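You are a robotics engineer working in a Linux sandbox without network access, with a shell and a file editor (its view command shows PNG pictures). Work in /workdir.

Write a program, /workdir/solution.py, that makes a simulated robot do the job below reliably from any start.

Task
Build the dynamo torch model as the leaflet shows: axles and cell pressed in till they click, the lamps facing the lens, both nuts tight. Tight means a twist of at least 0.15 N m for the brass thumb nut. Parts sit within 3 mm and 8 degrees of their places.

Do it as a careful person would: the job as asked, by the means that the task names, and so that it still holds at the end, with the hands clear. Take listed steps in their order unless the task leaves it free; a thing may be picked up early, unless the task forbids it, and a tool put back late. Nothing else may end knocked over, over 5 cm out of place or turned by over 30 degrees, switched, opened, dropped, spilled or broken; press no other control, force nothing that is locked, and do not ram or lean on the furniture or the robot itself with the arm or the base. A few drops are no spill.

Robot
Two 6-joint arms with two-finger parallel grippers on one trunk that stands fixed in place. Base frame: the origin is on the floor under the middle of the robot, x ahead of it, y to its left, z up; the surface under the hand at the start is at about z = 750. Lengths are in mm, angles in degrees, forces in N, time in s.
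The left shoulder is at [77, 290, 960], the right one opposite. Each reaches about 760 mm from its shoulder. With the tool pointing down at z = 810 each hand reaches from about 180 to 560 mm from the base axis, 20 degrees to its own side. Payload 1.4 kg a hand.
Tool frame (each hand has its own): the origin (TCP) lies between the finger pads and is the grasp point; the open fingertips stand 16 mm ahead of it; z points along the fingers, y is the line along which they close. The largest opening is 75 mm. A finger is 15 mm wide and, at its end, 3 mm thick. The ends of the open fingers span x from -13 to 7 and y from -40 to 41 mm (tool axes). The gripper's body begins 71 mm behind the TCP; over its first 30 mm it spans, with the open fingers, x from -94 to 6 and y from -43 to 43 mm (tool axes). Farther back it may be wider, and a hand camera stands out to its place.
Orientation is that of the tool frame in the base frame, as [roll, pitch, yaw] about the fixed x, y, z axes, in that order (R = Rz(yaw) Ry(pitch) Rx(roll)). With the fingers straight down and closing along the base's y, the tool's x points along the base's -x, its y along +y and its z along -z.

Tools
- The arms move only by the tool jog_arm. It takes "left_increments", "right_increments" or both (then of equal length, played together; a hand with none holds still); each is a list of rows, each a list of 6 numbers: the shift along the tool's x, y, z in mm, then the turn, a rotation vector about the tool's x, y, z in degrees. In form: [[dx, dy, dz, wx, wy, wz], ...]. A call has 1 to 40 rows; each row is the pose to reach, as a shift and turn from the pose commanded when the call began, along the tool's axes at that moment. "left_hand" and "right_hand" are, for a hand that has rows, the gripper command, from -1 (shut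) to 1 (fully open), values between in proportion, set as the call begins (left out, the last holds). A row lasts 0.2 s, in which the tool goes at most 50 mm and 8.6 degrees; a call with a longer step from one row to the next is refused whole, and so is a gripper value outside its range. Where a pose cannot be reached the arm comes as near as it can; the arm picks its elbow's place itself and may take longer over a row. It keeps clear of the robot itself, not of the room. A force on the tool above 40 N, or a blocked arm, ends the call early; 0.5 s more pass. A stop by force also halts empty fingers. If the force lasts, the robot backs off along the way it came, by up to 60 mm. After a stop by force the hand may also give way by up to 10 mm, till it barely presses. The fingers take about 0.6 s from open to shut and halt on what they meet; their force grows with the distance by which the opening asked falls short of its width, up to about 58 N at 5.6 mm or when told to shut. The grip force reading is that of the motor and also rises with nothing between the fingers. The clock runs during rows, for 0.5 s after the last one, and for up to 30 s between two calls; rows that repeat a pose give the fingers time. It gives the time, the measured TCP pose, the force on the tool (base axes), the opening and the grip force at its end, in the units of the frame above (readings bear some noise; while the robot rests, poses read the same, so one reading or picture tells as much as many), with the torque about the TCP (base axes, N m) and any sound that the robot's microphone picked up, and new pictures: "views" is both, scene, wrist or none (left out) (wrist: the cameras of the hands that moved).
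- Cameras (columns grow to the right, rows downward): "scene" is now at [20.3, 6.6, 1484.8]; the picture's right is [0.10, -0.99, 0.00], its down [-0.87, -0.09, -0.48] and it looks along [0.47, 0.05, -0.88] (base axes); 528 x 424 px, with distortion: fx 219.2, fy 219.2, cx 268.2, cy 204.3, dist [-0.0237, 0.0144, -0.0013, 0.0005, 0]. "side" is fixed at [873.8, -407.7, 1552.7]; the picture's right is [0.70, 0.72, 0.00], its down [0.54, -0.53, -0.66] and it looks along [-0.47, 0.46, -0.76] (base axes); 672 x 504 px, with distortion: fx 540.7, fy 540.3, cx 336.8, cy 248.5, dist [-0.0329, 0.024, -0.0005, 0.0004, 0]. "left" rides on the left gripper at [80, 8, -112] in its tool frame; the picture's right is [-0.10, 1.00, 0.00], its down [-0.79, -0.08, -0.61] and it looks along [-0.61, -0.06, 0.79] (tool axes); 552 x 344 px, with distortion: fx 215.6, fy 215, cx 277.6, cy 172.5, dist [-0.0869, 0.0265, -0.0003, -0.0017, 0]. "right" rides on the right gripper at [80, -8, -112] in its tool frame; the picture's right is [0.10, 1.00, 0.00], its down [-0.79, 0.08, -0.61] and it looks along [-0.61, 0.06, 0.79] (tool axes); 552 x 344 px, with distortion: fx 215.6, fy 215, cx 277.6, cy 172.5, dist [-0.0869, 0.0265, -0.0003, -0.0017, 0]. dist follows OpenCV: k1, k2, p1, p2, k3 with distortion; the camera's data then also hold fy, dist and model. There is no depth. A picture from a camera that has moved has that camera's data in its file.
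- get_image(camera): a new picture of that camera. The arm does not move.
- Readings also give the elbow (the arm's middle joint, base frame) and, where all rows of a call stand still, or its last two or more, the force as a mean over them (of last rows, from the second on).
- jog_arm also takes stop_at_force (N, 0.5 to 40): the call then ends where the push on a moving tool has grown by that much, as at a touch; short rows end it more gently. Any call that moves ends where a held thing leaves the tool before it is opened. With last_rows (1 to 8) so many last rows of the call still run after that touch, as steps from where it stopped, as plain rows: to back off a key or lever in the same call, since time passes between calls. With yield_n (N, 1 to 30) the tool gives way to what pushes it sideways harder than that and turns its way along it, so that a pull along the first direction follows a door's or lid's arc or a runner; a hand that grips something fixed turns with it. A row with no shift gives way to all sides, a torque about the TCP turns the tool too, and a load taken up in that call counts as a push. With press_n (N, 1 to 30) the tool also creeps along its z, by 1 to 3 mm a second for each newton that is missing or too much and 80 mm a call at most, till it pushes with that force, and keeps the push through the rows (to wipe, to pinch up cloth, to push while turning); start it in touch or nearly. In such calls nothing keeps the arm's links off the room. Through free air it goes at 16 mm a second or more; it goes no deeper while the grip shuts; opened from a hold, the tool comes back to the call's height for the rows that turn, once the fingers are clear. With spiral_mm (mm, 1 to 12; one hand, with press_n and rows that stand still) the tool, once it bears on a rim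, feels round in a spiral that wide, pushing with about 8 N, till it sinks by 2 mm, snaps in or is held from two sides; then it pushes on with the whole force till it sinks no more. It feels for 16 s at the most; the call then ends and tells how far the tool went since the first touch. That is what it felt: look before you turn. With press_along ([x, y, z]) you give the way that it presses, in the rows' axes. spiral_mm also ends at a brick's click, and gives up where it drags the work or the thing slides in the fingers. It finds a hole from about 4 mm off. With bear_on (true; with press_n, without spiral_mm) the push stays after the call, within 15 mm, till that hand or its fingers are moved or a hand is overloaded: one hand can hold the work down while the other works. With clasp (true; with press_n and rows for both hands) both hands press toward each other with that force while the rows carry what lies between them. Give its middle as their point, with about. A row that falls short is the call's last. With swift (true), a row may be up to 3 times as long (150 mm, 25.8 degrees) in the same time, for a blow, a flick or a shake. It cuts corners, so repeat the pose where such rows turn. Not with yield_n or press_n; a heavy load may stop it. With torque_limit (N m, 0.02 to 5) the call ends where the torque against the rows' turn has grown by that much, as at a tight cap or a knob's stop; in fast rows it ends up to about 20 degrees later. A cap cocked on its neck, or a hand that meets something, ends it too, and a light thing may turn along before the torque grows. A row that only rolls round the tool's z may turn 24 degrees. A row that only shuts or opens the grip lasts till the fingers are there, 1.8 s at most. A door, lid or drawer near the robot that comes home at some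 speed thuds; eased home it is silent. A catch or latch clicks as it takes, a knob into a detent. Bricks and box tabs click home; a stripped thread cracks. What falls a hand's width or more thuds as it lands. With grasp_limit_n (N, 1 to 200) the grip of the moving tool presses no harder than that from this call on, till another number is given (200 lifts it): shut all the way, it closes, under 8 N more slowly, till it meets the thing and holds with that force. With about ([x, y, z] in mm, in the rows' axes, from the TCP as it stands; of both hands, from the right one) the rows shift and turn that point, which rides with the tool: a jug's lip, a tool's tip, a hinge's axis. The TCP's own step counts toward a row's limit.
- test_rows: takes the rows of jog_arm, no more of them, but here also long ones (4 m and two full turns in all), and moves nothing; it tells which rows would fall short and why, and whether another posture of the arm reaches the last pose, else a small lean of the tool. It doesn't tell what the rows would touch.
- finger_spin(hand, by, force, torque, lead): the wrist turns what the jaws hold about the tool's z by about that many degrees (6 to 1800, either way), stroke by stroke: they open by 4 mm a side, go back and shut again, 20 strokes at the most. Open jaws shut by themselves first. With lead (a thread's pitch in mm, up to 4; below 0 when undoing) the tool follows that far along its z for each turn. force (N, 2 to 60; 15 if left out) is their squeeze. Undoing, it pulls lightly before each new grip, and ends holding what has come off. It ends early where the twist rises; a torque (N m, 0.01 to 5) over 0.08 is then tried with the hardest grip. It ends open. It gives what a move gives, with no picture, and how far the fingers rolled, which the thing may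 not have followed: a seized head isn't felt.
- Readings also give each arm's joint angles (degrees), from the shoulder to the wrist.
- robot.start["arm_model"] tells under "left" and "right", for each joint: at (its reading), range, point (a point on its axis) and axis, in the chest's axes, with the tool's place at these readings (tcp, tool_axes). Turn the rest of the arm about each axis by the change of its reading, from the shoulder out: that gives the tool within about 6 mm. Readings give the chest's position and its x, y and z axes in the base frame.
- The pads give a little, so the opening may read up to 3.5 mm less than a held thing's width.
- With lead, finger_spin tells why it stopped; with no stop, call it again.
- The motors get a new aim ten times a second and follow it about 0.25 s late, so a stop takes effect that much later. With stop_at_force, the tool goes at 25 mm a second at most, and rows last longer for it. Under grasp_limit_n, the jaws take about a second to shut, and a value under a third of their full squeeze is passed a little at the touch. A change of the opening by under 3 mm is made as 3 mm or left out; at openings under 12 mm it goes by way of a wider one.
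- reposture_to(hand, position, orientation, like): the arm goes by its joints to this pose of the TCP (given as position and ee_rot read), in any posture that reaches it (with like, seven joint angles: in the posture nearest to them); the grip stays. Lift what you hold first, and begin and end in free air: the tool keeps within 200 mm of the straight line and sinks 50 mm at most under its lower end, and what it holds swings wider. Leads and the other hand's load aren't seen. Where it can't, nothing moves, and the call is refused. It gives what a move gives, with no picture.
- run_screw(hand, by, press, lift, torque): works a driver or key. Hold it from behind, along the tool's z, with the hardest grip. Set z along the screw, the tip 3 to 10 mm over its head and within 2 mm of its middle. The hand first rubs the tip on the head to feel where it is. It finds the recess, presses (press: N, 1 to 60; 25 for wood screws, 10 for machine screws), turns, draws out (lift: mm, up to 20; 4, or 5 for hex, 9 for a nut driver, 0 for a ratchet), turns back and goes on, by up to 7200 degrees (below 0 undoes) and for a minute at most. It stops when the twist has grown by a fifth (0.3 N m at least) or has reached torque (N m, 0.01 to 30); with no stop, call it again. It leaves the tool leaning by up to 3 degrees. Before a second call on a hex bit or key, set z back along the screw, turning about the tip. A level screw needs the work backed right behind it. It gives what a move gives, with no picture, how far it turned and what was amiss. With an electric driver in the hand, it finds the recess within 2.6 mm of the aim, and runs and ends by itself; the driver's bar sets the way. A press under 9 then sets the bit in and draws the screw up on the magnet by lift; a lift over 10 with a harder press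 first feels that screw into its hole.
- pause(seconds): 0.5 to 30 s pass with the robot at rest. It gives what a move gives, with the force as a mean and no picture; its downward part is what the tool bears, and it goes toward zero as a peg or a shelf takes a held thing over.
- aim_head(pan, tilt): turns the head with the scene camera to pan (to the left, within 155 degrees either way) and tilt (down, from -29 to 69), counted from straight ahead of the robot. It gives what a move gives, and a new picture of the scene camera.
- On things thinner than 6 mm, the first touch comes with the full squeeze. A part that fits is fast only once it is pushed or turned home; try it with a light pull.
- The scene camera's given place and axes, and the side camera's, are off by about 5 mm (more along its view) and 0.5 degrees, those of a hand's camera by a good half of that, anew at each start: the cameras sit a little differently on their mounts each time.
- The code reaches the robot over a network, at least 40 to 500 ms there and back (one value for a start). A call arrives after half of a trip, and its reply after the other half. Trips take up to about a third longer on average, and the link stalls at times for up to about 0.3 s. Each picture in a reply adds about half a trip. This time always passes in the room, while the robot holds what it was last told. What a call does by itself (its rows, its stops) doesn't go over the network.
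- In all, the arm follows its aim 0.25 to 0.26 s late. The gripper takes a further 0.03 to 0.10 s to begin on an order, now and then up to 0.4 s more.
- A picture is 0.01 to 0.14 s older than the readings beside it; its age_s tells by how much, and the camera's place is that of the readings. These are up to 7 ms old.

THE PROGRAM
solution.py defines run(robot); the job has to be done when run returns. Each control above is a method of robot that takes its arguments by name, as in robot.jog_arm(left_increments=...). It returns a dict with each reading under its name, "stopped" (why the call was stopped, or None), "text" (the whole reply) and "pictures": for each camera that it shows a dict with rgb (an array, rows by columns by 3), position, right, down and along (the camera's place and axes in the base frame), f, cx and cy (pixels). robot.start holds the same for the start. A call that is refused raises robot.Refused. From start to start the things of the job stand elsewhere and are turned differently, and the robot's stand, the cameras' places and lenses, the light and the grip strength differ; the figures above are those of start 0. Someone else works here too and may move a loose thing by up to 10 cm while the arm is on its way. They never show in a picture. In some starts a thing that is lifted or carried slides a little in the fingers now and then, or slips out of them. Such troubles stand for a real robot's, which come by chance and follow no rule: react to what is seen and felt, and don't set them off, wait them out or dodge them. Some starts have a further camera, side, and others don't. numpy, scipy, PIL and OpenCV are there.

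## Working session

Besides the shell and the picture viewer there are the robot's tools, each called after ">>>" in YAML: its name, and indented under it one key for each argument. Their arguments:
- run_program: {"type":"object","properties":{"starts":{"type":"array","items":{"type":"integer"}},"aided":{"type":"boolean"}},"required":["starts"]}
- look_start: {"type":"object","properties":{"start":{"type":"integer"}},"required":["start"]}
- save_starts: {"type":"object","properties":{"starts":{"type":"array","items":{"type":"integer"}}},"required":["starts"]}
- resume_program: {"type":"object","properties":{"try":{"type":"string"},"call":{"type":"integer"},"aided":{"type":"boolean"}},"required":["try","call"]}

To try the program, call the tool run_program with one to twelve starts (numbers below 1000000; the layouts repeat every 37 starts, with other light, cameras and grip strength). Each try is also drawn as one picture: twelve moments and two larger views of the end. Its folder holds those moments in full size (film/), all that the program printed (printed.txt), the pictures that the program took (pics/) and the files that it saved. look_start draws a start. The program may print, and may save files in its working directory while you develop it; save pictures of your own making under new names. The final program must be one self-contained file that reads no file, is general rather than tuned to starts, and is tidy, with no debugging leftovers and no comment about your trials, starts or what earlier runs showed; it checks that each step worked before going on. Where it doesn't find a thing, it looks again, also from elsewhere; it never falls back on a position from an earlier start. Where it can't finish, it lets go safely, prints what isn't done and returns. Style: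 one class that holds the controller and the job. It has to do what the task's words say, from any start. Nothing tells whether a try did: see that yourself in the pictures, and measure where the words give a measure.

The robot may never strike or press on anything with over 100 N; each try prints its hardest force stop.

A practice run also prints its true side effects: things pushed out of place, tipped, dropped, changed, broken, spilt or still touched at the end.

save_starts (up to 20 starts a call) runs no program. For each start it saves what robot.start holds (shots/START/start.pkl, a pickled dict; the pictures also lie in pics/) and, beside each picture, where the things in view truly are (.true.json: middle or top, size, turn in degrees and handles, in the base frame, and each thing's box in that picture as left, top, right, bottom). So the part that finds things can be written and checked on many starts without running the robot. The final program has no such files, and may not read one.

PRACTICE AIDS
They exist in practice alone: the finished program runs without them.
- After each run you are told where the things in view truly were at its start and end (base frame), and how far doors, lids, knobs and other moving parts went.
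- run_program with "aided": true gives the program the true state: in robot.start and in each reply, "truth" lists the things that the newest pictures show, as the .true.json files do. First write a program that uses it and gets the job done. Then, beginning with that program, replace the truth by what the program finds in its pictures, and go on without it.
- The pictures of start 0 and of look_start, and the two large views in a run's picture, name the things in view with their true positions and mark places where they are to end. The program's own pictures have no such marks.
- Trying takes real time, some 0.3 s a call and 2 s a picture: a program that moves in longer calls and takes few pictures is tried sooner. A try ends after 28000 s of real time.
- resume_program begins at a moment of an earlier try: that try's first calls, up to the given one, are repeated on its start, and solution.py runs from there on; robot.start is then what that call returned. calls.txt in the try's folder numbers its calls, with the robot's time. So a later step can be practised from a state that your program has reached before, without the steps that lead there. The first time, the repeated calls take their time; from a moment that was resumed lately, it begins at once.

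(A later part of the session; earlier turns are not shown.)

>>> run_program:
  starts: [0,4,5,7,8,10,13,17,22,23,29,36]
  aided: true

```text
start 0: the program ran to its end; ended at 3000 s after 1693 calls; force stops 0; side effects: none; picture: runs/044_start0/film.png
truly, at the start (base frame, mm): torch model case middle [455.0, 95.0, 805.0], turned -90.0 degrees; toothed lever middle [342.0, 355.0, 765.0], turned -113.0 degrees; black pinion middle [425.0, 470.0, 772.0], turned -155.0 degrees; copper coil middle [301.0, 202.0, 766.0], turned 34.0 degrees; model flywheel middle [631.0, 303.0, 766.0], turned -14.0 degrees; short white pinion middle [514.0, 284.0, 767.0], turned 179.0 degrees; yellow gear middle [631.0, 416.0, 769.0], turned 28.0 degrees; red switch block middle [294.0, -57.0, 770.0], turned 143.0 degrees; lamp board middle [474.0, -126.0, 780.0], turned -13.0 degrees; model reflector middle [258.0, -312.0, 760.0], turned 134.0 degrees; model lens middle [437.0, -245.0, 780.0], turned -90.0 degrees; spacer sleeve middle [358.0, -137.0, 784.0], turned 178.0 degrees; spacer sleeve middle [267.0, -162.0, 757.0], turned -100.0 degrees; clear cover middle [592.0, 95.0, 776.0], turned -90.0 degrees; steel axle middle [587.0, -120.0, 787.0], turned -90.0 degrees; steel axle middle [587.0, -175.0, 787.0], turned -90.0 degrees
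truly, at the end (base frame, mm): torch model case middle [459.0, 95.0, 805.0], turned -90.0 degrees; toothed lever middle [436.0, 133.0, 791.0], turned -90.0 degrees; black pinion middle [476.0, 165.0, 798.0], turned -170.0 degrees; copper coil middle [301.0, 203.0, 766.0], turned 34.0 degrees; model flywheel middle [631.0, 304.0, 766.0], turned -14.0 degrees; short white pinion middle [514.0, 285.0, 767.0], turned 179.0 degrees; yellow gear middle [476.0, 165.0, 819.0], turned 144.0 degrees; red switch block middle [435.0, 37.0, 796.0], turned -90.0 degrees; lamp board middle [472.0, 6.0, 806.0], turned -91.0 degrees; model reflector middle [471.0, -18.0, 804.0], turned -90.0 degrees; model lens middle [471.0, -39.0, 806.0], turned 89.0 degrees; spacer sleeve middle [471.0, 223.0, 810.0], turned 70.0 degrees; spacer sleeve middle [471.0, 32.0, 810.0], turned 143.0 degrees; clear cover middle [472.0, 127.0, 836.0], turned -90.0 degrees; steel axle middle [436.0, 80.0, 805.0], turned -74.0 degrees; steel axle middle [476.0, 165.0, 805.0], turned -135.0 degrees
undone [1, 3, 6, 8]

start 4: the program ran to its end; ended at 1252 s after 477 calls; force stops 0; side effects: torch tray is still touched; model axle0 is still touched; picture: runs/044_start4/film.png
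truly, at the start (base frame, mm): torch model case middle [455.0, 45.0, 805.0], turned -90.0 degrees; toothed lever middle [366.0, 313.0, 765.0], turned -90.0 degrees; black pinion middle [265.0, 375.0, 761.0], turned 90.0 degrees; copper coil middle [492.0, 260.0, 766.0], turned -90.0 degrees; model flywheel middle [606.0, 237.0, 766.0], turned 126.0 degrees; short white pinion middle [443.0, 293.0, 767.0], turned 176.0 degrees; yellow gear middle [546.0, 363.0, 769.0], turned 93.0 degrees; red switch block middle [318.0, -134.0, 770.0], turned 136.0 degrees; lamp board middle [397.0, -191.0, 780.0], turned -156.0 degrees; model reflector middle [446.0, -260.0, 778.0], turned 79.0 degrees; model lens middle [437.0, -295.0, 780.0], turned -90.0 degrees; spacer sleeve middle [483.0, -165.0, 784.0], turned 140.0 degrees; spacer sleeve middle [489.0, -216.0, 784.0], turned 33.0 degrees; clear cover middle [592.0, 45.0, 776.0], turned -90.0 degrees; steel axle middle [587.0, -170.0, 787.0], turned -90.0 degrees; steel axle middle [587.0, -225.0, 787.0], turned -90.0 degrees
truly, at the end (base frame, mm): torch model case middle [455.0, 56.0, 805.0], turned -91.0 degrees; toothed lever middle [365.0, 316.0, 765.0], turned -90.0 degrees; black pinion middle [265.0, 375.0, 761.0], turned 90.0 degrees; copper coil middle [491.0, 263.0, 766.0], turned -90.0 degrees; model flywheel middle [605.0, 240.0, 766.0], turned 126.0 degrees; short white pinion middle [442.0, 296.0, 767.0], turned 176.0 degrees; yellow gear middle [545.0, 366.0, 769.0], turned 93.0 degrees; red switch block middle [317.0, -131.0, 770.0], turned 136.0 degrees; lamp board middle [395.0, -187.0, 780.0], turned -156.0 degrees; model reflector middle [445.0, -257.0, 778.0], turned 79.0 degrees; model lens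 middle [436.0, -292.0, 780.0], turned -90.0 degrees; spacer sleeve middle [482.0, -162.0, 784.0], turned 140.0 degrees; spacer sleeve middle [488.0, -213.0, 784.0], turned 33.0 degrees; clear cover middle [591.0, 48.0, 776.0], turned -90.0 degrees; steel axle middle [495.0, 125.0, 794.0], turned -89.0 degrees; steel axle middle [586.0, -222.0, 787.0], turned -90.0 degrees
undone [0, 1, 2, 3, 4, 5, 6, 7, 8, 9, 10, 11, 12, 13, 14, 15, 16, 17, 18]

start 5: the program ran to its end; ended at 2551 s after 1805 calls; force stops 0; side effects: model nut1 is still touched; picture: runs/044_start5/film.png
truly, at the start (base frame, mm): torch model case middle [459.0, 137.0, 805.0], turned -91.0 degrees; toothed lever middle [373.0, 406.0, 765.0], turned -91.0 degrees; black pinion middle [378.0, 550.0, 761.0], turned 169.0 degrees; copper coil middle [594.0, 335.0, 766.0], turned 156.0 degrees; model flywheel middle [332.0, 215.0, 766.0], turned 97.0 degrees; short white pinion middle [583.0, 273.0, 767.0], turned -13.0 degrees; yellow gear middle [498.0, 416.0, 769.0], turned -18.0 degrees; red switch block middle [341.0, -57.0, 770.0], turned -28.0 degrees; lamp board middle [438.0, -76.0, 780.0], turned -91.0 degrees; model reflector middle [494.0, -149.0, 778.0], turned 30.0 degrees; model lens middle [437.0, -202.0, 780.0], turned -91.0 degrees; spacer sleeve middle [553.0, -80.0, 784.0], turned -6.0 degrees; spacer sleeve middle [308.0, -151.0, 784.0], turned -96.0 degrees; clear cover middle [596.0, 136.0, 776.0], turned -91.0 degrees; steel axle middle [588.0, -79.0, 787.0], turned -91.0 degrees; steel axle middle [587.0, -134.0, 787.0], turned -91.0 degrees
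truly, at the end (base frame, mm): torch model case middle [460.0, 137.0, 805.0], turned -91.0 degrees; toothed lever middle [373.0, 406.0, 765.0], turned -91.0 degrees; black pinion middle [478.0, 207.0, 798.0], turned 126.0 degrees; copper coil middle [492.0, 155.0, 792.0], turned 125.0 degrees; model flywheel middle [492.0, 155.0, 803.0], turned 179.0 degrees; short white pinion middle [492.0, 155.0, 816.0], turned 157.0 degrees; yellow gear middle [478.0, 207.0, 819.0], turned 105.0 degrees; red switch block middle [435.0, 79.0, 796.0], turned 89.0 degrees; lamp board middle [471.0, 48.0, 806.0], turned -91.0 degrees; model reflector middle [470.0, 25.0, 804.0], turned -91.0 degrees; model lens middle [470.0, 3.0, 806.0], turned -90.0 degrees; spacer sleeve middle [471.0, 76.0, 810.0], turned -116.0 degrees; spacer sleeve middle [473.0, 265.0, 810.0], turned -54.0 degrees; clear cover middle [472.0, 169.0, 836.0], turned -90.0 degrees; steel axle middle [477.0, 207.0, 805.0], turned -119.0 degrees; steel axle middle [492.0, 155.0, 805.0], turned -75.0 degrees
": rows.round(3).tolist()}, **options)
                 ~~~~~~~~~~~~~~~~~~^^^^^^^^^^^^^^^^^^^^^^^^^^^^^^^^^^^^^^^^^^^^^^^^^^^^^^^^^^^^^
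  File "<string>", line 13, in call
KeyboardInterrupt: wall cap

undone [2, 5, 10, 17, 18]

start 7: the program ran to its end; ended at 1426 s after 628 calls; force stops 1, the hardest at 46 N; side effects: torch tray is still touched; picture: runs/044_start7/film.png
truly, at the start (base frame, mm): torch model case middle [355.0, 45.0, 805.0], turned -90.0 degrees; toothed lever middle [266.0, 313.0, 765.0], turned -90.0 degrees; black pinion middle [218.0, 404.0, 772.0], turned 89.0 degrees; copper coil middle [392.0, 260.0, 766.0], turned -90.0 degrees; model flywheel middle [492.0, 248.0, 766.0], turned 104.0 degrees; short white pinion middle [367.0, 325.0, 767.0], turned -90.0 degrees; yellow gear middle [467.0, 365.0, 769.0], turned -90.0 degrees; red switch block middle [251.0, -97.0, 770.0], turned 160.0 degrees; lamp board middle [393.0, -156.0, 780.0], turned 115.0 degrees; model reflector middle [330.0, -354.0, 768.0], turned 111.0 degrees; model lens middle [337.0, -295.0, 780.0], turned -90.0 degrees; spacer sleeve middle [458.0, -173.0, 784.0], turned 78.0 degrees; spacer sleeve middle [512.0, -287.0, 784.0], turned 91.0 degrees; clear cover middle [492.0, 45.0, 776.0], turned -90.0 degrees; steel axle middle [487.0, -170.0, 787.0], turned -90.0 degrees; steel axle middle [487.0, -225.0, 787.0], turned -90.0 degrees
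truly, at the end (base frame, mm): torch model case middle [355.0, 46.0, 805.0], turned -90.0 degrees; toothed lever middle [266.0, 314.0, 765.0], turned -90.0 degrees; black pinion middle [218.0, 405.0, 772.0], turned 89.0 degrees; copper coil middle [392.0, 261.0, 766.0], turned -90.0 degrees; model flywheel middle [492.0, 249.0, 766.0], turned 104.0 degrees; short white pinion middle [367.0, 326.0, 767.0], turned -90.0 degrees; yellow gear middle [425.0, 365.0, 769.0], turned -89.0 degrees; red switch block middle [251.0, -96.0, 770.0], turned 160.0 degrees; lamp board middle [393.0, -156.0, 780.0], turned 115.0 degrees; model reflector middle [330.0, -354.0, 768.0], turned 111.0 degrees; model lens middle [337.0, -294.0, 780.0], turned -90.0 degrees; spacer sleeve middle [458.0, -172.0, 784.0], turned 78.0 degrees; spacer sleeve middle [546.0, -301.0, 764.0], turned 57.0 degrees; clear cover middle [492.0, 46.0, 776.0], turned -90.0 degrees; steel axle middle [487.0, -169.0, 787.0], turned -90.0 degrees; steel axle middle [372.0, 134.0, 790.0], turned 61.0 degrees
undone [0, 1, 2, 3, 4, 5, 6, 7, 8, 9, 10, 11, 12, 13, 14, 15, 16, 17, 18]

start 8: the program ran to its end; ended at 1109 s after 494 calls; force stops 0; side effects: torch tray is still touched; picture: runs/044_start8/film.png
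truly, at the start (base frame, mm): torch model case middle [455.0, 95.0, 805.0], turned -90.0 degrees; toothed lever middle [366.0, 363.0, 765.0], turned -90.0 degrees; black pinion middle [376.0, 454.0, 772.0], turned -87.0 degrees; copper coil middle [323.0, 84.0, 766.0], turned -145.0 degrees; model flywheel middle [639.0, 312.0, 764.0], turned -133.0 degrees; short white pinion middle [310.0, 264.0, 767.0], turned 114.0 degrees; yellow gear middle [567.0, 415.0, 769.0], turned -90.0 degrees; red switch block middle [619.0, -85.0, 770.0], turned 35.0 degrees; lamp board middle [477.0, -108.0, 780.0], turned 28.0 degrees; model reflector middle [363.0, -234.0, 778.0], turned 75.0 degrees; model lens middle [437.0, -245.0, 780.0], turned -90.0 degrees; spacer sleeve middle [379.0, -144.0, 784.0], turned -11.0 degrees; spacer sleeve middle [360.0, -299.0, 774.0], turned 143.0 degrees; clear cover middle [592.0, 95.0, 776.0], turned -90.0 degrees; steel axle middle [587.0, -120.0, 787.0], turned -90.0 degrees; steel axle middle [587.0, -175.0, 787.0], turned -90.0 degrees
truly, at the end (base frame, mm): torch model case middle [454.0, 99.0, 805.0], turned -89.0 degrees; toothed lever middle [370.0, 370.0, 765.0], turned -90.0 degrees; black pinion middle [380.0, 461.0, 772.0], turned -88.0 degrees; copper coil middle [326.0, 91.0, 766.0], turned -145.0 degrees; model flywheel middle [643.0, 318.0, 764.0], turned -135.0 degrees; short white pinion middle [314.0, 271.0, 767.0], turned 114.0 degrees; yellow gear middle [571.0, 421.0, 769.0], turned -90.0 degrees; red switch block middle [621.0, -79.0, 770.0], turned 35.0 degrees; lamp board middle [479.0, -101.0, 780.0], turned 27.0 degrees; model reflector middle [365.0, -227.0, 778.0], turned 74.0 degrees; model lens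 middle [439.0, -238.0, 780.0], turned -90.0 degrees; spacer sleeve middle [381.0, -137.0, 784.0], turned -11.0 degrees; spacer sleeve middle [360.0, -299.0, 774.0], turned 143.0 degrees; clear cover middle [595.0, 101.0, 776.0], turned -90.0 degrees; steel axle middle [381.0, 108.0, 782.0], turned -69.0 degrees; steel axle middle [589.0, -169.0, 787.0], turned -90.0 degrees
undone [0, 1, 2, 3, 4, 5, 6, 7, 8, 9, 10, 11, 12, 13, 14, 15, 16, 17, 18]

start 10: the program ran to its end; ended at 2367 s after 1676 calls; force stops 0; side effects: model nut0 is still touched; picture: runs/044_start10/film.png
truly, at the start (base frame, mm): torch model case middle [355.0, 145.0, 805.0], turned -90.0 degrees; toothed lever middle [257.0, 454.0, 765.0], turned -177.0 degrees; black pinion middle [367.0, 485.0, 772.0], turned -90.0 degrees; copper coil middle [367.0, 354.0, 766.0], turned 20.0 degrees; model flywheel middle [503.0, 352.0, 766.0], turned 86.0 degrees; short white pinion middle [254.0, 349.0, 767.0], turned -44.0 degrees; yellow gear middle [467.0, 465.0, 769.0], turned -90.0 degrees; red switch block middle [225.0, -51.0, 770.0], turned 103.0 degrees; lamp board middle [440.0, -62.0, 780.0], turned 177.0 degrees; model reflector middle [276.0, -276.0, 760.0], turned 9.0 degrees; model lens middle [337.0, -195.0, 780.0], turned -90.0 degrees; spacer sleeve middle [393.0, -70.0, 784.0], turned -3.0 degrees; spacer sleeve middle [458.0, -176.0, 784.0], turned 79.0 degrees; clear cover middle [492.0, 145.0, 776.0], turned -90.0 degrees; steel axle middle [487.0, -70.0, 787.0], turned -90.0 degrees; steel axle middle [487.0, -125.0, 787.0], turned -90.0 degrees
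truly, at the end (base frame, mm): torch model case middle [355.0, 145.0, 805.0], turned -90.0 degrees; toothed lever middle [331.0, 183.0, 791.0], turned -91.0 degrees; black pinion middle [373.0, 215.0, 798.0], turned -115.0 degrees; copper coil middle [387.0, 163.0, 792.0], turned -10.0 degrees; model flywheel middle [387.0, 163.0, 803.0], turned 146.0 degrees; short white pinion middle [388.0, 163.0, 816.0], turned -87.0 degrees; yellow gear middle [374.0, 215.0, 819.0], turned -150.0 degrees; red switch block middle [331.0, 87.0, 796.0], turned 90.0 degrees; lamp board middle [367.0, 57.0, 806.0], turned -90.0 degrees; model reflector middle [366.0, 34.0, 804.0], turned -90.0 degrees; model lens middle [366.0, 11.0, 806.0], turned -90.0 degrees; spacer sleeve middle [368.0, 273.0, 810.0], turned -122.0 degrees; spacer sleeve middle [367.0, 84.0, 810.0], turned -29.0 degrees; clear cover middle [366.0, 179.0, 837.0], turned -90.0 degrees; steel axle middle [373.0, 215.0, 805.0], turned 61.0 degrees; steel axle middle [331.0, 130.0, 806.0], turned 150.0 degrees
": rows.round(3).tolist()}, **options)
                 ~~~~~~~~~~~~~~~~~~^^^^^^^^^^^^^^^^^^^^^^^^^^^^^^^^^^^^^^^^^^^^^^^^^^^^^^^^^^^^^
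  File "<string>", line 13, in call
KeyboardInterrupt: wall cap

undone [10, 18]

start 13: the program ran to its end; ended at 2826 s after 1713 calls; force stops 0; side effects: model nut1 is still touched; picture: runs/044_start13/film.png
truly, at the start (base frame, mm): torch model case middle [393.0, 141.0, 805.0], turned -91.0 degrees; toothed lever middle [289.0, 392.0, 765.0], turned 117.0 degrees; black pinion middle [416.0, 473.0, 772.0], turned -73.0 degrees; copper coil middle [451.0, 406.0, 766.0], turned 126.0 degrees; model flywheel middle [574.0, 302.0, 765.0], turned 26.0 degrees; short white pinion middle [279.0, 156.0, 767.0], turned 117.0 degrees; yellow gear middle [558.0, 401.0, 769.0], turned -10.0 degrees; red switch block middle [246.0, -71.0, 770.0], turned 44.0 degrees; lamp board middle [302.0, -63.0, 780.0], turned -39.0 degrees; model reflector middle [431.0, -145.0, 778.0], turned -136.0 degrees; model lens middle [372.0, -199.0, 780.0], turned -91.0 degrees; spacer sleeve middle [525.0, -48.0, 784.0], turned 27.0 degrees; spacer sleeve middle [235.0, -121.0, 784.0], turned -91.0 degrees; clear cover middle [530.0, 140.0, 776.0], turned -91.0 degrees; steel axle middle [523.0, -75.0, 787.0], turned -91.0 degrees; steel axle middle [523.0, -130.0, 787.0], turned -91.0 degrees
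truly, at the end (base frame, mm): torch model case middle [393.0, 141.0, 805.0], turned -90.0 degrees; toothed lever middle [370.0, 179.0, 791.0], turned -91.0 degrees; black pinion middle [410.0, 211.0, 798.0], turned -54.0 degrees; copper coil middle [451.0, 406.0, 766.0], turned 126.0 degrees; model flywheel middle [574.0, 302.0, 765.0], turned 26.0 degrees; short white pinion middle [279.0, 156.0, 767.0], turned 117.0 degrees; yellow gear middle [411.0, 211.0, 819.0], turned -101.0 degrees; red switch block middle [369.0, 84.0, 796.0], turned 90.0 degrees; lamp board middle [405.0, 52.0, 806.0], turned -91.0 degrees; model reflector middle [405.0, 30.0, 804.0], turned -91.0 degrees; model lens middle [404.0, 8.0, 806.0], turned -91.0 degrees; spacer sleeve middle [405.0, 80.0, 810.0], turned 54.0 degrees; spacer sleeve middle [406.0, 269.0, 810.0], turned 168.0 degrees; clear cover middle [406.0, 175.0, 836.0], turned 89.0 degrees; steel axle middle [411.0, 211.0, 805.0], turned -106.0 degrees; steel axle middle [369.0, 127.0, 805.0], turned -45.0 degrees
": rows.round(3).tolist()}, **options)
                 ~~~~~~~~~~~~~~~~~~^^^^^^^^^^^^^^^^^^^^^^^^^^^^^^^^^^^^^^^^^^^^^^^^^^^^^^^^^^^^^
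  File "<string>", line 13, in call
KeyboardInterrupt: wall cap

undone [1, 3, 6, 8, 10, 18]

start 17: the program ran to its end; ended at 2822 s after 1510 calls; force stops 0; side effects: none; picture: runs/044_start17/film.png
truly, at the start (base frame, mm): torch model case middle [405.0, 95.0, 805.0], turned -90.0 degrees; toothed lever middle [292.0, 364.0, 765.0], turned 149.0 degrees; black pinion middle [436.0, 501.0, 761.0], turned 18.0 degrees; copper coil middle [433.0, 320.0, 766.0], turned -67.0 degrees; model flywheel middle [553.0, 270.0, 766.0], turned -168.0 degrees; short white pinion middle [420.0, 394.0, 767.0], turned -18.0 degrees; yellow gear middle [517.0, 415.0, 769.0], turned -90.0 degrees; red switch block middle [244.0, -16.0, 770.0], turned 66.0 degrees; lamp board middle [338.0, -105.0, 780.0], turned -88.0 degrees; model reflector middle [364.0, -318.0, 760.0], turned -127.0 degrees; model lens middle [387.0, -245.0, 780.0], turned -90.0 degrees; spacer sleeve middle [472.0, -120.0, 784.0], turned -90.0 degrees; spacer sleeve middle [381.0, -214.0, 784.0], turned 14.0 degrees; clear cover middle [542.0, 95.0, 776.0], turned -90.0 degrees; steel axle middle [537.0, -120.0, 787.0], turned -90.0 degrees; steel axle middle [537.0, -175.0, 787.0], turned -90.0 degrees
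truly, at the end (base frame, mm): torch model case middle [406.0, 97.0, 805.0], turned -90.0 degrees; toothed lever middle [381.0, 134.0, 791.0], turned -90.0 degrees; black pinion middle [436.0, 501.0, 761.0], turned 18.0 degrees; copper coil middle [437.0, 114.0, 792.0], turned 9.0 degrees; model flywheel middle [438.0, 114.0, 803.0], turned -63.0 degrees; short white pinion middle [438.0, 114.0, 816.0], turned 29.0 degrees; yellow gear middle [518.0, 416.0, 769.0], turned -90.0 degrees; red switch block middle [382.0, 38.0, 796.0], turned 90.0 degrees; lamp board middle [419.0, 8.0, 806.0], turned -90.0 degrees; model reflector middle [419.0, -15.0, 804.0], turned -90.0 degrees; model lens middle [418.0, -37.0, 806.0], turned -90.0 degrees; spacer sleeve middle [418.0, 225.0, 810.0], turned 82.0 degrees; spacer sleeve middle [418.0, 35.0, 810.0], turned 125.0 degrees; clear cover middle [418.0, 130.0, 836.0], turned 90.0 degrees; steel axle middle [286.0, 128.0, 764.0], turned 55.0 degrees; steel axle middle [382.0, 81.0, 805.0], turned -58.0 degrees
undone [0, 4, 7]

start 22: the program ran to its end; ended at 2360 s after 1710 calls; force stops 0; side effects: model lens is still touched; picture: runs/044_start22/film.png
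truly, at the start (base frame, mm): torch model case middle [455.0, 45.0, 805.0], turned -90.0 degrees; toothed lever middle [366.0, 313.0, 765.0], turned -90.0 degrees; black pinion middle [364.0, 407.0, 772.0], turned 146.0 degrees; copper coil middle [297.0, 132.0, 766.0], turned 21.0 degrees; model flywheel middle [458.0, 255.0, 766.0], turned -8.0 degrees; short white pinion middle [586.0, 203.0, 767.0], turned 109.0 degrees; yellow gear middle [616.0, 346.0, 769.0], turned -123.0 degrees; red switch block middle [542.0, -139.0, 770.0], turned 140.0 degrees; lamp board middle [487.0, -143.0, 780.0], turned 77.0 degrees; model reflector middle [381.0, -246.0, 778.0], turned -70.0 degrees; model lens middle [437.0, -295.0, 780.0], turned -90.0 degrees; spacer sleeve middle [488.0, -211.0, 784.0], turned 77.0 degrees; spacer sleeve middle [505.0, -262.0, 784.0], turned 72.0 degrees; clear cover middle [592.0, 45.0, 776.0], turned -90.0 degrees; steel axle middle [587.0, -170.0, 787.0], turned -90.0 degrees; steel axle middle [587.0, -225.0, 787.0], turned -90.0 degrees
truly, at the end (base frame, mm): torch model case middle [456.0, 45.0, 805.0], turned -90.0 degrees; toothed lever middle [430.0, 83.0, 791.0], turned -89.0 degrees; black pinion middle [472.0, 115.0, 798.0], turned 100.0 degrees; copper coil middle [487.0, 62.0, 792.0], turned -69.0 degrees; model flywheel middle [487.0, 63.0, 803.0], turned -143.0 degrees; short white pinion middle [487.0, 63.0, 816.0], turned 35.0 degrees; yellow gear middle [472.0, 114.0, 819.0], turned -155.0 degrees; red switch block middle [431.0, -14.0, 796.0], turned -90.0 degrees; lamp board middle [468.0, -44.0, 806.0], turned -90.0 degrees; model reflector middle [469.0, -68.0, 804.0], turned -90.0 degrees; model lens middle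 [469.0, -100.0, 815.0], turned -90.0 degrees; spacer sleeve middle [488.0, -211.0, 784.0], turned 78.0 degrees; spacer sleeve middle [505.0, -262.0, 784.0], turned 72.0 degrees; clear cover middle [592.0, 45.0, 776.0], turned -90.0 degrees; steel axle middle [432.0, 30.0, 805.0], turned 166.0 degrees; steel axle middle [487.0, 63.0, 805.0], turned -105.0 degrees
": rows.round(3).tolist()}, **options)
                 ~~~~~~~~~~~~~~~~~~^^^^^^^^^^^^^^^^^^^^^^^^^^^^^^^^^^^^^^^^^^^^^^^^^^^^^^^^^^^^^
  File "<string>", line 13, in call
KeyboardInterrupt: wall cap

undone [10, 13, 14, 15, 16, 17, 18]

start 23: the program ran to its end; ended at 2528 s after 1757 calls; force stops 0; side effects: model nut0 is still touched; picture: runs/044_start23/film.png
truly, at the start (base frame, mm): torch model case middle [455.0, 145.0, 805.0], turned -90.0 degrees; toothed lever middle [366.0, 413.0, 765.0], turned -90.0 degrees; black pinion middle [357.0, 548.0, 761.0], turned 174.0 degrees; copper coil middle [473.0, 429.0, 766.0], turned -90.0 degrees; model flywheel middle [554.0, 359.0, 766.0], turned -163.0 degrees; short white pinion middle [318.0, 249.0, 767.0], turned 178.0 degrees; yellow gear middle [567.0, 465.0, 769.0], turned -90.0 degrees; red switch block middle [567.0, -18.0, 770.0], turned -148.0 degrees; lamp board middle [499.0, -77.0, 780.0], turned 174.0 degrees; model reflector middle [483.0, -250.0, 774.0], turned -11.0 degrees; model lens middle [437.0, -195.0, 780.0], turned -90.0 degrees; spacer sleeve middle [544.0, -75.0, 784.0], turned 163.0 degrees; spacer sleeve middle [495.0, -126.0, 784.0], turned 127.0 degrees; clear cover middle [592.0, 145.0, 776.0], turned -90.0 degrees; steel axle middle [587.0, -70.0, 787.0], turned -90.0 degrees; steel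 axle middle [587.0, -125.0, 787.0], turned -90.0 degrees
truly, at the end (base frame, mm): torch model case middle [456.0, 145.0, 805.0], turned -90.0 degrees; toothed lever middle [433.0, 183.0, 791.0], turned -91.0 degrees; black pinion middle [473.0, 215.0, 798.0], turned -23.0 degrees; copper coil middle [488.0, 163.0, 792.0], turned -1.0 degrees; model flywheel middle [488.0, 163.0, 803.0], turned -16.0 degrees; short white pinion middle [488.0, 163.0, 816.0], turned 101.0 degrees; yellow gear middle [473.0, 215.0, 819.0], turned -120.0 degrees; red switch block middle [432.0, 88.0, 796.0], turned -91.0 degrees; lamp board middle [468.0, 57.0, 806.0], turned -91.0 degrees; model reflector middle [468.0, 33.0, 804.0], turned -90.0 degrees; model lens middle [468.0, 12.0, 806.0], turned -90.0 degrees; spacer sleeve middle [468.0, 83.0, 810.0], turned -170.0 degrees; spacer sleeve middle [468.0, 273.0, 810.0], turned -9.0 degrees; clear cover middle [468.0, 177.0, 836.0], turned -90.0 degrees; steel axle middle [473.0, 215.0, 806.0], turned -91.0 degrees; steel axle middle [432.0, 130.0, 805.0], turned -59.0 degrees
": rows.round(3).tolist()}, **options)
                 ~~~~~~~~~~~~~~~~~~^^^^^^^^^^^^^^^^^^^^^^^^^^^^^^^^^^^^^^^^^^^^^^^^^^^^^^^^^^^^^
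  File "<string>", line 13, in call
KeyboardInterrupt: wall cap

undone [18]

start 29: the program ran to its end; ended at 2482 s after 1572 calls; force stops 0; side effects: none; picture: runs/044_start29/film.png
truly, at the start (base frame, mm): torch model case middle [355.0, 145.0, 805.0], turned -90.0 degrees; toothed lever middle [260.0, 412.0, 765.0], turned -164.0 degrees; black pinion middle [389.0, 538.0, 761.0], turned 176.0 degrees; copper coil middle [392.0, 360.0, 766.0], turned -90.0 degrees; model flywheel middle [539.0, 388.0, 764.0], turned -148.0 degrees; short white pinion middle [219.0, 138.0, 767.0], turned 155.0 degrees; yellow gear middle [431.0, 450.0, 769.0], turned -171.0 degrees; red switch block middle [237.0, 26.0, 770.0], turned -34.0 degrees; lamp board middle [245.0, -66.0, 780.0], turned 71.0 degrees; model reflector middle [405.0, -147.0, 778.0], turned -140.0 degrees; model lens middle [337.0, -195.0, 780.0], turned -90.0 degrees; spacer sleeve middle [422.0, -70.0, 784.0], turned -90.0 degrees; spacer sleeve middle [474.0, -259.0, 757.0], turned 175.0 degrees; clear cover middle [492.0, 145.0, 776.0], turned -90.0 degrees; steel axle middle [487.0, -70.0, 787.0], turned -90.0 degrees; steel axle middle [487.0, -125.0, 787.0], turned -90.0 degrees
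truly, at the end (base frame, mm): torch model case middle [351.0, 148.0, 805.0], turned -86.0 degrees; toothed lever middle [325.0, 184.0, 791.0], turned -88.0 degrees; black pinion middle [364.0, 219.0, 798.0], turned -110.0 degrees; copper coil middle [381.0, 168.0, 792.0], turned -176.0 degrees; model flywheel middle [381.0, 167.0, 803.0], turned -131.0 degrees; short white pinion middle [381.0, 167.0, 816.0], turned 159.0 degrees; yellow gear middle [363.0, 219.0, 819.0], turned 146.0 degrees; red switch block middle [330.0, 89.0, 796.0], turned -86.0 degrees; lamp board middle [269.0, -144.0, 780.0], turned -169.0 degrees; model reflector middle [405.0, -147.0, 778.0], turned -140.0 degrees; model lens middle [337.0, -195.0, 780.0], turned -90.0 degrees; spacer sleeve middle [422.0, -70.0, 784.0], turned -90.0 degrees; spacer sleeve middle [474.0, -260.0, 757.0], turned 175.0 degrees; clear cover middle [492.0, 145.0, 776.0], turned -90.0 degrees; steel axle middle [363.0, 219.0, 805.0], turned -87.0 degrees; steel axle middle [328.0, 132.0, 805.0], turned -25.0 degrees
": rows.round(3).tolist()}, **options)
                 ~~~~~~~~~~~~~~~~~~^^^^^^^^^^^^^^^^^^^^^^^^^^^^^^^^^^^^^^^^^^^^^^^^^^^^^^^^^^^^^
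  File "<string>", line 13, in call
KeyboardInterrupt: wall cap

undone [10, 11, 12, 13, 14, 15, 16, 17, 18]

start 36: the program ran to its end; ended at 2920 s after 1765 calls; force stops 1, the hardest at 40 N; side effects: none; picture: runs/044_start36/film.png
truly, at the start (base frame, mm): torch model case middle [370.0, 131.0, 805.0], turned -96.0 degrees; toothed lever middle [316.0, 413.0, 765.0], turned -90.0 degrees; black pinion middle [399.0, 511.0, 772.0], turned 17.0 degrees; copper coil middle [432.0, 363.0, 766.0], turned -8.0 degrees; model flywheel middle [513.0, 367.0, 766.0], turned -11.0 degrees; short white pinion middle [500.0, 280.0, 767.0], turned -83.0 degrees; yellow gear middle [517.0, 465.0, 769.0], turned -90.0 degrees; red switch block middle [229.0, -69.0, 765.0], turned -169.0 degrees; lamp board middle [419.0, -72.0, 780.0], turned 166.0 degrees; model reflector middle [236.0, -246.0, 768.0], turned 34.0 degrees; model lens middle [387.0, -195.0, 780.0], turned -90.0 degrees; spacer sleeve middle [461.0, -64.0, 784.0], turned -50.0 degrees; spacer sleeve middle [571.0, -138.0, 784.0], turned -170.0 degrees; clear cover middle [542.0, 145.0, 776.0], turned -90.0 degrees; steel axle middle [537.0, -70.0, 787.0], turned -90.0 degrees; steel axle middle [537.0, -125.0, 787.0], turned -90.0 degrees
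truly, at the end (base frame, mm): torch model case middle [373.0, 130.0, 805.0], turned -96.0 degrees; toothed lever middle [316.0, 413.0, 765.0], turned -90.0 degrees; black pinion middle [398.0, 199.0, 798.0], turned -35.0 degrees; copper coil middle [432.0, 363.0, 766.0], turned -8.0 degrees; model flywheel middle [513.0, 367.0, 766.0], turned -11.0 degrees; short white pinion middle [500.0, 280.0, 767.0], turned -83.0 degrees; yellow gear middle [398.0, 199.0, 819.0], turned 147.0 degrees; red switch block middle [343.0, 75.0, 796.0], turned -96.0 degrees; lamp board middle [376.0, 41.0, 806.0], turned -96.0 degrees; model reflector middle [374.0, 18.0, 804.0], turned -96.0 degrees; model lens middle [372.0, -3.0, 806.0], turned -96.0 degrees; spacer sleeve middle [399.0, 256.0, 810.0], turned -174.0 degrees; spacer sleeve middle [380.0, 68.0, 810.0], turned 82.0 degrees; clear cover middle [388.0, 161.0, 836.0], turned 84.0 degrees; steel axle middle [398.0, 198.0, 805.0], turned 67.0 degrees; steel axle middle [323.0, -167.0, 764.0], turned 95.0 degrees
undone [1, 2, 3, 5, 6, 8, 18]
```

```bash
cd /workdir; pkill -f "mem.log" ; awk 'NR%5==0' mem.log | tr '\n' ';'; echo; for s in 0 4 5 7 8 10 13 17 22 23 29 36; do echo "== $s"; grep -E "SETBACK|GAVE|END|STOCK" runs/044_start$s/log.txt | sed 's/SETBACK //' | cut -c1-90 | tr '\n' ';'; echo; done
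```

```text
23:49 2505 9.45;23:59 2378 1.08;00:09 2428 0.41;00:19 2332 0.52;00:29 2328 0.72;00:39 2136 0.43;00:49 2148 0.61;00:59 1983 0.50;01:09 1657 0.26;01:19 1616 0.00;01:29 1464 0.10;01:39 1331 0.24;01:49 324 0.05;
== 0
#132 STOCK missing [];#180 the right arm fell short;#229 the axle did not go in;#287 the axle did not go in;#289 the right arm fell short;#291 the right arm fell short;#293 the right arm fell short;#295 the right arm fell short;#295 GAVE UP 1 axle;#297 the right arm fell short;#299 the right arm fell short;#301 the right arm fell short;#303 the right arm fell short;#305 the right arm fell short;#307 the right arm fell short;#339 STOCK missing [];#387 the right arm fell short;#583 the yellow gear did not go in;#807 the cell did not go in;#896 the cell did not go in;#979 the cell did not go in;#1112 the left arm fell short;END #1693 t3000 cpu150 rss292;
== 4
#153 STOCK missing [];#212 the right arm fell short;#214 the right arm fell short;#216 the right arm fell short;#218 no free way for the right arm;#220 no free way for the right arm;#222 no free way for the right arm;#222 GAVE UP 0 axle;#224 no free way for the right arm;#226 no free way for the right arm;#228 no free way for the right arm;#230 no free way for the right arm;#232 no free way for the right arm;#234 no free way for the right arm;#234 no free way for the right arm;#236 no free way for the right arm;#238 no free way for the right arm;#240 no free way for the right arm;#242 no free way for the right arm;#244 no free way for the right arm;#244 GAVE UP 1 axle;#246 no free way for the right arm;#248 no free way for the right arm;#250 no free way for the right arm;#252 no free way for the right arm;#254 no free way for the right arm;#256 no free way for the right arm;#256 no free way for the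 right arm;#258 no free way for the right arm;#260 no free way for the right arm;#262 no free way for the right arm;#264 no free way for the right arm;#266 no free way for the right arm;#266 GAVE UP 2 axle;#268 no free way for the right arm;#270 no free way for the right arm;#272 no free way for the right arm;#274 no free way for the right arm;#276 no free way for the right arm;#278 no free way for the right arm;#279 no free way for the right arm;#281 no free way for the right arm;#284 no free way for the right arm;#287 no free way for the right arm;#289 no free way for the right arm;#292 no free way for the right arm;#292 GAVE UP 9 switch;#294 no free way for the right arm;#296 no free way for the right arm;#298 no free way for the right arm;#300 no free way for the right arm;#302 no free way for the right arm;#304 no free way for the right arm;#305 no free way for the right arm;#308 no free way for the right arm;#311 no free way for the right arm;#314 no free way for the right arm;#317 no free way for the right arm;#320 no free way for the right arm;#320 GAVE UP 10 cell;#322 no free way for the right arm;#324 no free way for the right arm;#326 no free way for the right arm;#328 no free way for the right arm;#330 no free way for the right arm;#332 no free way for the right arm;#333 no free way for the right arm;#336 no free way for the right arm;#339 no free way for the right arm;#342 no free way for the right arm;#345 no free way for the right arm;#348 no free way for the right arm;#348 GAVE UP 11 lamp board;#350 no free way for the right arm;#352 no free way for the right arm;#354 no free way for the right arm;#356 no free way for the right arm;#358 no free way for the right arm;#360 no free way for the right arm;#361 no free way for the right arm;#364 no free way for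 the right arm;#367 no free way for the right arm;#370 no free way for the right arm;#373 no free way for the right arm;#376 no free way for the right arm;#376 GAVE UP 12 reflector;#378 no free way for the right arm;#380 no free way for the right arm;#382 no free way for the right arm;#384 no free way for the right arm;#386 no free way for the right arm;#388 no free way for the right arm;#389 no free way for the right arm;#392 no free way for the right arm;#395 no free way for the right arm;#398 no free way for the right arm;#401 no free way for the right arm;#404 no free way for the right arm;#404 GAVE UP 13 lens;#406 no free way for the right arm;#408 no free way for the right arm;#410 no free way for the right arm;#412 no free way for the right arm;#414 no free way for the right arm;#416 no free way for the right arm;#417 no free way for the right arm;#419 no free way for the right arm;#421 no free way for the right arm;#423 no free way for the right arm;#425 no free way for the right arm;#427 no free way for the right arm;#427 GAVE UP 14 sleeve;#429 no free way for the right arm;#431 no free way for the right arm;#433 no free way for the right arm;#435 no free way for the right arm;#437 no free way for the right arm;#439 no free way for the right arm;#440 no free way for the right arm;#443 no free way for the right arm;#446 no free way for the right arm;#449 no free way for the right arm;#452 no free way for the right arm;#455 no free way for the right arm;#455 GAVE UP 15 sleeve;#457 no free way for the right arm;#459 no free way for the right arm;#461 no free way for the right arm;#463 no free way for the right arm;#465 no free way for the right arm;#467 no free way for the right arm;#467 no free way for the right arm;#469 no free way for the right arm;#471 no free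 way for the right arm;#473 no free way for the right arm;#475 no free way for the right arm;#477 no free way for the right arm;END #477 t1251 cpu547 rss305;
== 5
#155 STOCK missing [];#351 the right arm fell short;#354 the right arm fell short;#357 the right arm fell short;#360 the right arm fell short;#363 the right arm fell short;#366 the right arm fell short;#366 GAVE UP 2 axle;#369 the right arm fell short;#372 the right arm fell short;#375 the right arm fell short;#378 the right arm fell short;#381 the right arm fell short;#384 the right arm fell short;#506 the flywheel slipped out of the fingers;#528 STOCK missing [];#701 the yellow gear did not go in;#793 the yellow gear did not go in;#923 the white pinion did not go in;#1115 the cell did not go in;#1203 the cell did not go in;#1289 the cell did not go in;#1374 the cell did not go in;#1459 the cell did not go in;#1541 the cell did not go in;#1541 GAVE UP 10 cell;#1758 the nut is no longer where it was;END #1805 t2551 cpu148 rss306;
== 7
#167 STOCK missing ['yellow gear'];#230 the axle did not go in;#232 the right arm fell short;#234 the right arm fell short;#236 the right arm fell short;#238 the right arm fell short;#240 the right arm fell short;#240 GAVE UP 0 axle;#242 the right arm fell short;#244 the right arm fell short;#246 the right arm fell short;#248 the right arm fell short;#374 the axle did not go in;#376 no free way for the right arm;#378 no free way for the right arm;#380 no free way for the right arm;#382 no free way for the right arm;#384 no free way for the right arm;#384 GAVE UP 1 axle;#386 no free way for the right arm;#388 no free way for the right arm;#390 no free way for the right arm;#392 no free way for the right arm;#394 no free way for the right arm;#396 no free way for the right arm;#396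 no free way for the right arm;#398 no free way for the right arm;#400 no free way for the right arm;#402 no free way for the right arm;#404 no free way for the right arm;#406 no free way for the right arm;#406 GAVE UP 2 axle;#408 no free way for the right arm;#410 no free way for the right arm;#412 no free way for the right arm;#414 no free way for the right arm;#416 no free way for the right arm;#418 no free way for the right arm;#418 no free way for the right arm;#420 no free way for the right arm;#422 no free way for the right arm;#424 no free way for the right arm;#426 no free way for the right arm;#429 no free way for the right arm;#429 GAVE UP 9 switch;#431 no free way for the right arm;#433 no free way for the right arm;#435 no free way for the right arm;#437 no free way for the right arm;#439 no free way for the right arm;#441 no free way for the right arm;#442 no free way for the right arm;#445 no free way for the right arm;#448 no free way for the right arm;#451 no free way for the right arm;#454 no free way for the right arm;#457 no free way for the right arm;#457 GAVE UP 10 cell;#459 the right arm fell short;#461 the right arm fell short;#463 the right arm fell short;#465 the right arm fell short;#467 the right arm fell short;#469 the right arm fell short;#470 the right arm fell short;#472 the right arm fell short;#474 the right arm fell short;#476 the right arm fell short;#478 the right arm fell short;#480 the right arm fell short;#481 no free way for the right arm;#484 no free way for the right arm;#485 the right arm was stopped: stopped in row 2 (right hand): the force on the tool passe;#488 no free way for the right arm;#491 no free way for the right arm;#494 no free way for the right arm;#494 GAVE UP 11 lamp board;#496 no free way for the right arm;#498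 no free way for the right arm;#500 no free way for the right arm;#502 no free way for the right arm;#504 no free way for the right arm;#506 no free way for the right arm;#507 no free way for the right arm;#510 no free way for the right arm;#513 no free way for the right arm;#516 no free way for the right arm;#519 no free way for the right arm;#522 no free way for the right arm;#522 GAVE UP 12 reflector;#524 no free way for the right arm;#526 no free way for the right arm;#528 no free way for the right arm;#530 no free way for the right arm;#532 no free way for the right arm;#534 no free way for the right arm;#535 no free way for the right arm;#538 no free way for the right arm;#541 no free way for the right arm;#544 no free way for the right arm;#547 no free way for the right arm;#550 no free way for the right arm;#550 GAVE UP 13 lens;#552 no free way for the right arm;#554 no free way for the right arm;#556 no free way for the right arm;#558 no free way for the right arm;#560 no free way for the right arm;#562 no free way for the right arm;#563 no free way for the right arm;#566 no free way for the right arm;#569 no free way for the right arm;#572 no free way for the right arm;#575 no free way for the right arm;#578 no free way for the right arm;#578 GAVE UP 14 sleeve;#580 no free way for the right arm;#582 no free way for the right arm;#584 no free way for the right arm;#586 no free way for the right arm;#588 no free way for the right arm;#590 no free way for the right arm;#591 no free way for the right arm;#594 no free way for the right arm;#597 no free way for the right arm;#600 no free way for the right arm;#603 no free way for the right arm;#606 no free way for the right arm;#606 GAVE UP 15 sleeve;#608 no free way for the right arm;#610 no free way for the right arm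;#612 no free way for the right arm;#614 no free way for the right arm;#616 no free way for the right arm;#618 no free way for the right arm;#618 no free way for the right arm;#620 no free way for the right arm;#622 no free way for the right arm;#624 no free way for the right arm;#626 no free way for the right arm;#628 no free way for the right arm;END #628 t1426 cpu499 rss323;
== 8
#167 STOCK missing [];#230 the axle did not go in;#232 the right arm fell short;#234 the right arm fell short;#236 the right arm fell short;#238 the right arm fell short;#240 the right arm fell short;#240 GAVE UP 0 axle;#242 no free way for the right arm;#244 no free way for the right arm;#246 no free way for the right arm;#248 no free way for the right arm;#250 no free way for the right arm;#252 no free way for the right arm;#252 no free way for the right arm;#254 no free way for the right arm;#256 no free way for the right arm;#258 no free way for the right arm;#260 no free way for the right arm;#262 no free way for the right arm;#262 GAVE UP 1 axle;#264 no free way for the right arm;#266 no free way for the right arm;#268 no free way for the right arm;#270 no free way for the right arm;#272 no free way for the right arm;#274 no free way for the right arm;#274 no free way for the right arm;#276 no free way for the right arm;#278 no free way for the right arm;#280 no free way for the right arm;#282 no free way for the right arm;#284 no free way for the right arm;#284 GAVE UP 2 axle;#286 no free way for the right arm;#288 no free way for the right arm;#290 no free way for the right arm;#292 no free way for the right arm;#294 no free way for the right arm;#296 no free way for the right arm;#297 no free way for the right arm;#300 no free way for the right arm;#303 no free way for the right arm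;#306 no free way for the right arm;#309 no free way for the right arm;#312 no free way for the right arm;#312 GAVE UP 9 switch;#314 no free way for the right arm;#316 no free way for the right arm;#318 no free way for the right arm;#320 no free way for the right arm;#322 no free way for the right arm;#324 no free way for the right arm;#325 no free way for the right arm;#328 no free way for the right arm;#331 no free way for the right arm;#334 no free way for the right arm;#337 no free way for the right arm;#340 no free way for the right arm;#340 GAVE UP 10 cell;#342 no free way for the right arm;#344 no free way for the right arm;#346 no free way for the right arm;#348 no free way for the right arm;#350 no free way for the right arm;#352 no free way for the right arm;#353 no free way for the right arm;#356 no free way for the right arm;#359 no free way for the right arm;#362 no free way for the right arm;#365 no free way for the right arm;#368 no free way for the right arm;#368 GAVE UP 11 lamp board;#370 no free way for the right arm;#372 no free way for the right arm;#374 no free way for the right arm;#376 no free way for the right arm;#378 no free way for the right arm;#380 no free way for the right arm;#381 no free way for the right arm;#384 no free way for the right arm;#387 no free way for the right arm;#390 no free way for the right arm;#393 no free way for the right arm;#396 no free way for the right arm;#396 GAVE UP 12 reflector;#398 no free way for the right arm;#400 no free way for the right arm;#402 no free way for the right arm;#404 no free way for the right arm;#406 no free way for the right arm;#408 no free way for the right arm;#409 no free way for the right arm;#412 no free way for the right arm;#415 no free way for the right arm;#418 no free way for the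 right arm;#421 no free way for the right arm;#424 no free way for the right arm;#424 GAVE UP 13 lens;#426 no free way for the right arm;#428 no free way for the right arm;#430 no free way for the right arm;#432 no free way for the right arm;#434 no free way for the right arm;#436 no free way for the right arm;#436 no free way for the right arm;#438 no free way for the right arm;#440 no free way for the right arm;#442 no free way for the right arm;#444 no free way for the right arm;#446 no free way for the right arm;#446 GAVE UP 14 sleeve;#448 no free way for the right arm;#450 no free way for the right arm;#452 no free way for the right arm;#454 no free way for the right arm;#456 no free way for the right arm;#458 no free way for the right arm;#458 no free way for the right arm;#461 no free way for the right arm;#464 no free way for the right arm;#467 no free way for the right arm;#470 no free way for the right arm;#472 no free way for the right arm;#472 GAVE UP 15 sleeve;#474 no free way for the right arm;#476 no free way for the right arm;#478 no free way for the right arm;#480 no free way for the right arm;#482 no free way for the right arm;#484 no free way for the right arm;#484 no free way for the right arm;#486 no free way for the right arm;#488 no free way for the right arm;#490 no free way for the right arm;#492 no free way for the right arm;#494 no free way for the right arm;END #494 t1109 cpu545 rss312;
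== 10
#23 no free way for the left arm;#182 STOCK missing [];#618 the cell is no longer where it was;#718 the cell did not go in;#803 the cell did not go in;#891 the cell did not go in;#1014 the cell did not go in;#1102 the cell did not go in;#1102 GAVE UP 10 cell;#1547 the nut is no longer where it was;#1559 the nut is no longer where it was;END #1676 t2367 cpu142 rss290;
== 13
#176 STOCK missing ['lamp board'];#284 the right arm fell short;#287 the right arm fell short;#290 the right arm fell short;#293 the right arm fell short;#296 the right arm fell short;#299 the right arm fell short;#299 GAVE UP 1 axle;#302 the right arm fell short;#305 the right arm fell short;#308 the right arm fell short;#311 the right arm fell short;#314 the right arm fell short;#317 the right arm fell short;#425 row 3 steps farther than a row can; nothing moved;#546 the lever did not go in;#641 the switch is no longer where it was;#771 the cell did not go in;#859 the cell did not go in;#946 the cell did not go in;#1066 the cell did not go in;#1158 the cell did not go in;#1246 the cell did not go in;#1246 GAVE UP 10 cell;#1334 STOCK missing [];END #1712 t2826 cpu157 rss321;
== 17
#163 STOCK missing [];#223 the right arm fell short;#225 the right arm fell short;#227 the right arm fell short;#229 the right arm fell short;#283 the right arm fell short;#285 the right arm fell short;#285 GAVE UP 0 axle;#287 the right arm fell short;#289 the right arm fell short;#291 the right arm fell short;#293 the right arm fell short;#295 the right arm fell short;#297 the right arm fell short;#947 the right arm fell short;#1382 the nut slipped out of the fingers;#1396 STOCK missing [];#1405 the nut is no longer where it was;END #1510 t2822 cpu141 rss304;
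== 22
#157 STOCK missing [];#552 the switch slipped out of the fingers;#568 STOCK missing [];#606 the switch is no longer where it was;#629 the switch slipped out of the fingers;#645 STOCK missing [];#648 the left arm fell short;#661 the left arm fell short;#922 the cell did not go in;#1009 the cell did not go in;#1088 the cell did not go in;#1209 the cell did not go in;#1293 the cell did not go in;#1380 the cell did not go in;#1380 GAVE UP 10 cell;#1549 the lens did not go in;#1637 the lens did not go in;END #1710 t2360 cpu142 rss306;
== 23
#161 STOCK missing [];#522 the lever is no longer where it was;#544 STOCK missing [];#760 the white pinion did not go in;#848 the white pinion did not go in;#1014 the cell did not go in;#1098 the cell did not go in;#1188 the cell did not go in;END #1757 t2528 cpu150 rss295;
== 29
#154 STOCK missing [];#215 the left arm fell short;#357 the black pinion is no longer where it was;#369 the black pinion is no longer where it was;#381 the black pinion is no longer where it was;#460 the lever is no longer where it was;#593 the lever did not go in;#666 no free way for the left arm;#844 the yellow gear did not go in;#1056 no free way for the left arm;#1170 the cell did not go in;#1261 the cell did not go in;#1344 the cell did not go in;#1436 the cell did not go in;#1523 the cell did not go in;#1523 GAVE UP 10 cell;END #1572 t2481 cpu145 rss324;
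== 36
#181 STOCK missing ['yellow gear'];#290 the axle did not go in;#292 the right arm fell short;#294 the right arm fell short;#296 the right arm fell short;#298 the right arm fell short;#300 the right arm fell short;#300 GAVE UP 1 axle;#302 the right arm fell short;#304 the right arm fell short;#306 the right arm fell short;#308 the right arm fell short;#310 the right arm fell short;#312 the right arm fell short;#313 the right arm fell short;#419 the right arm was stopped: stopped in row 2 (right hand): the force on the tool passe;#456 the axle did not go in;#494 the axle did not go in;#532 the axle did not go in;#570 the axle did not go in;#607 the axle did not go in;#607 GAVE UP 2 axle;#735 STOCK missing [];#832 the yellow gear did not go in;#923 the yellow gear did not go in;#1451 the nut slipped out of the fingers;#1466 STOCK missing [];#1475 the nut is no longer where it was;#1605 no way to move the nut;#1710 the nut is no longer where it was;#1722 the nut is no longer where it was;#1734 the nut is no longer where it was;#1746 the nut is no longer where it was;#1758 the nut is no longer where it was;#1758 GAVE UP 18 nut;END #1765 t2920 cpu197 rss335;
```

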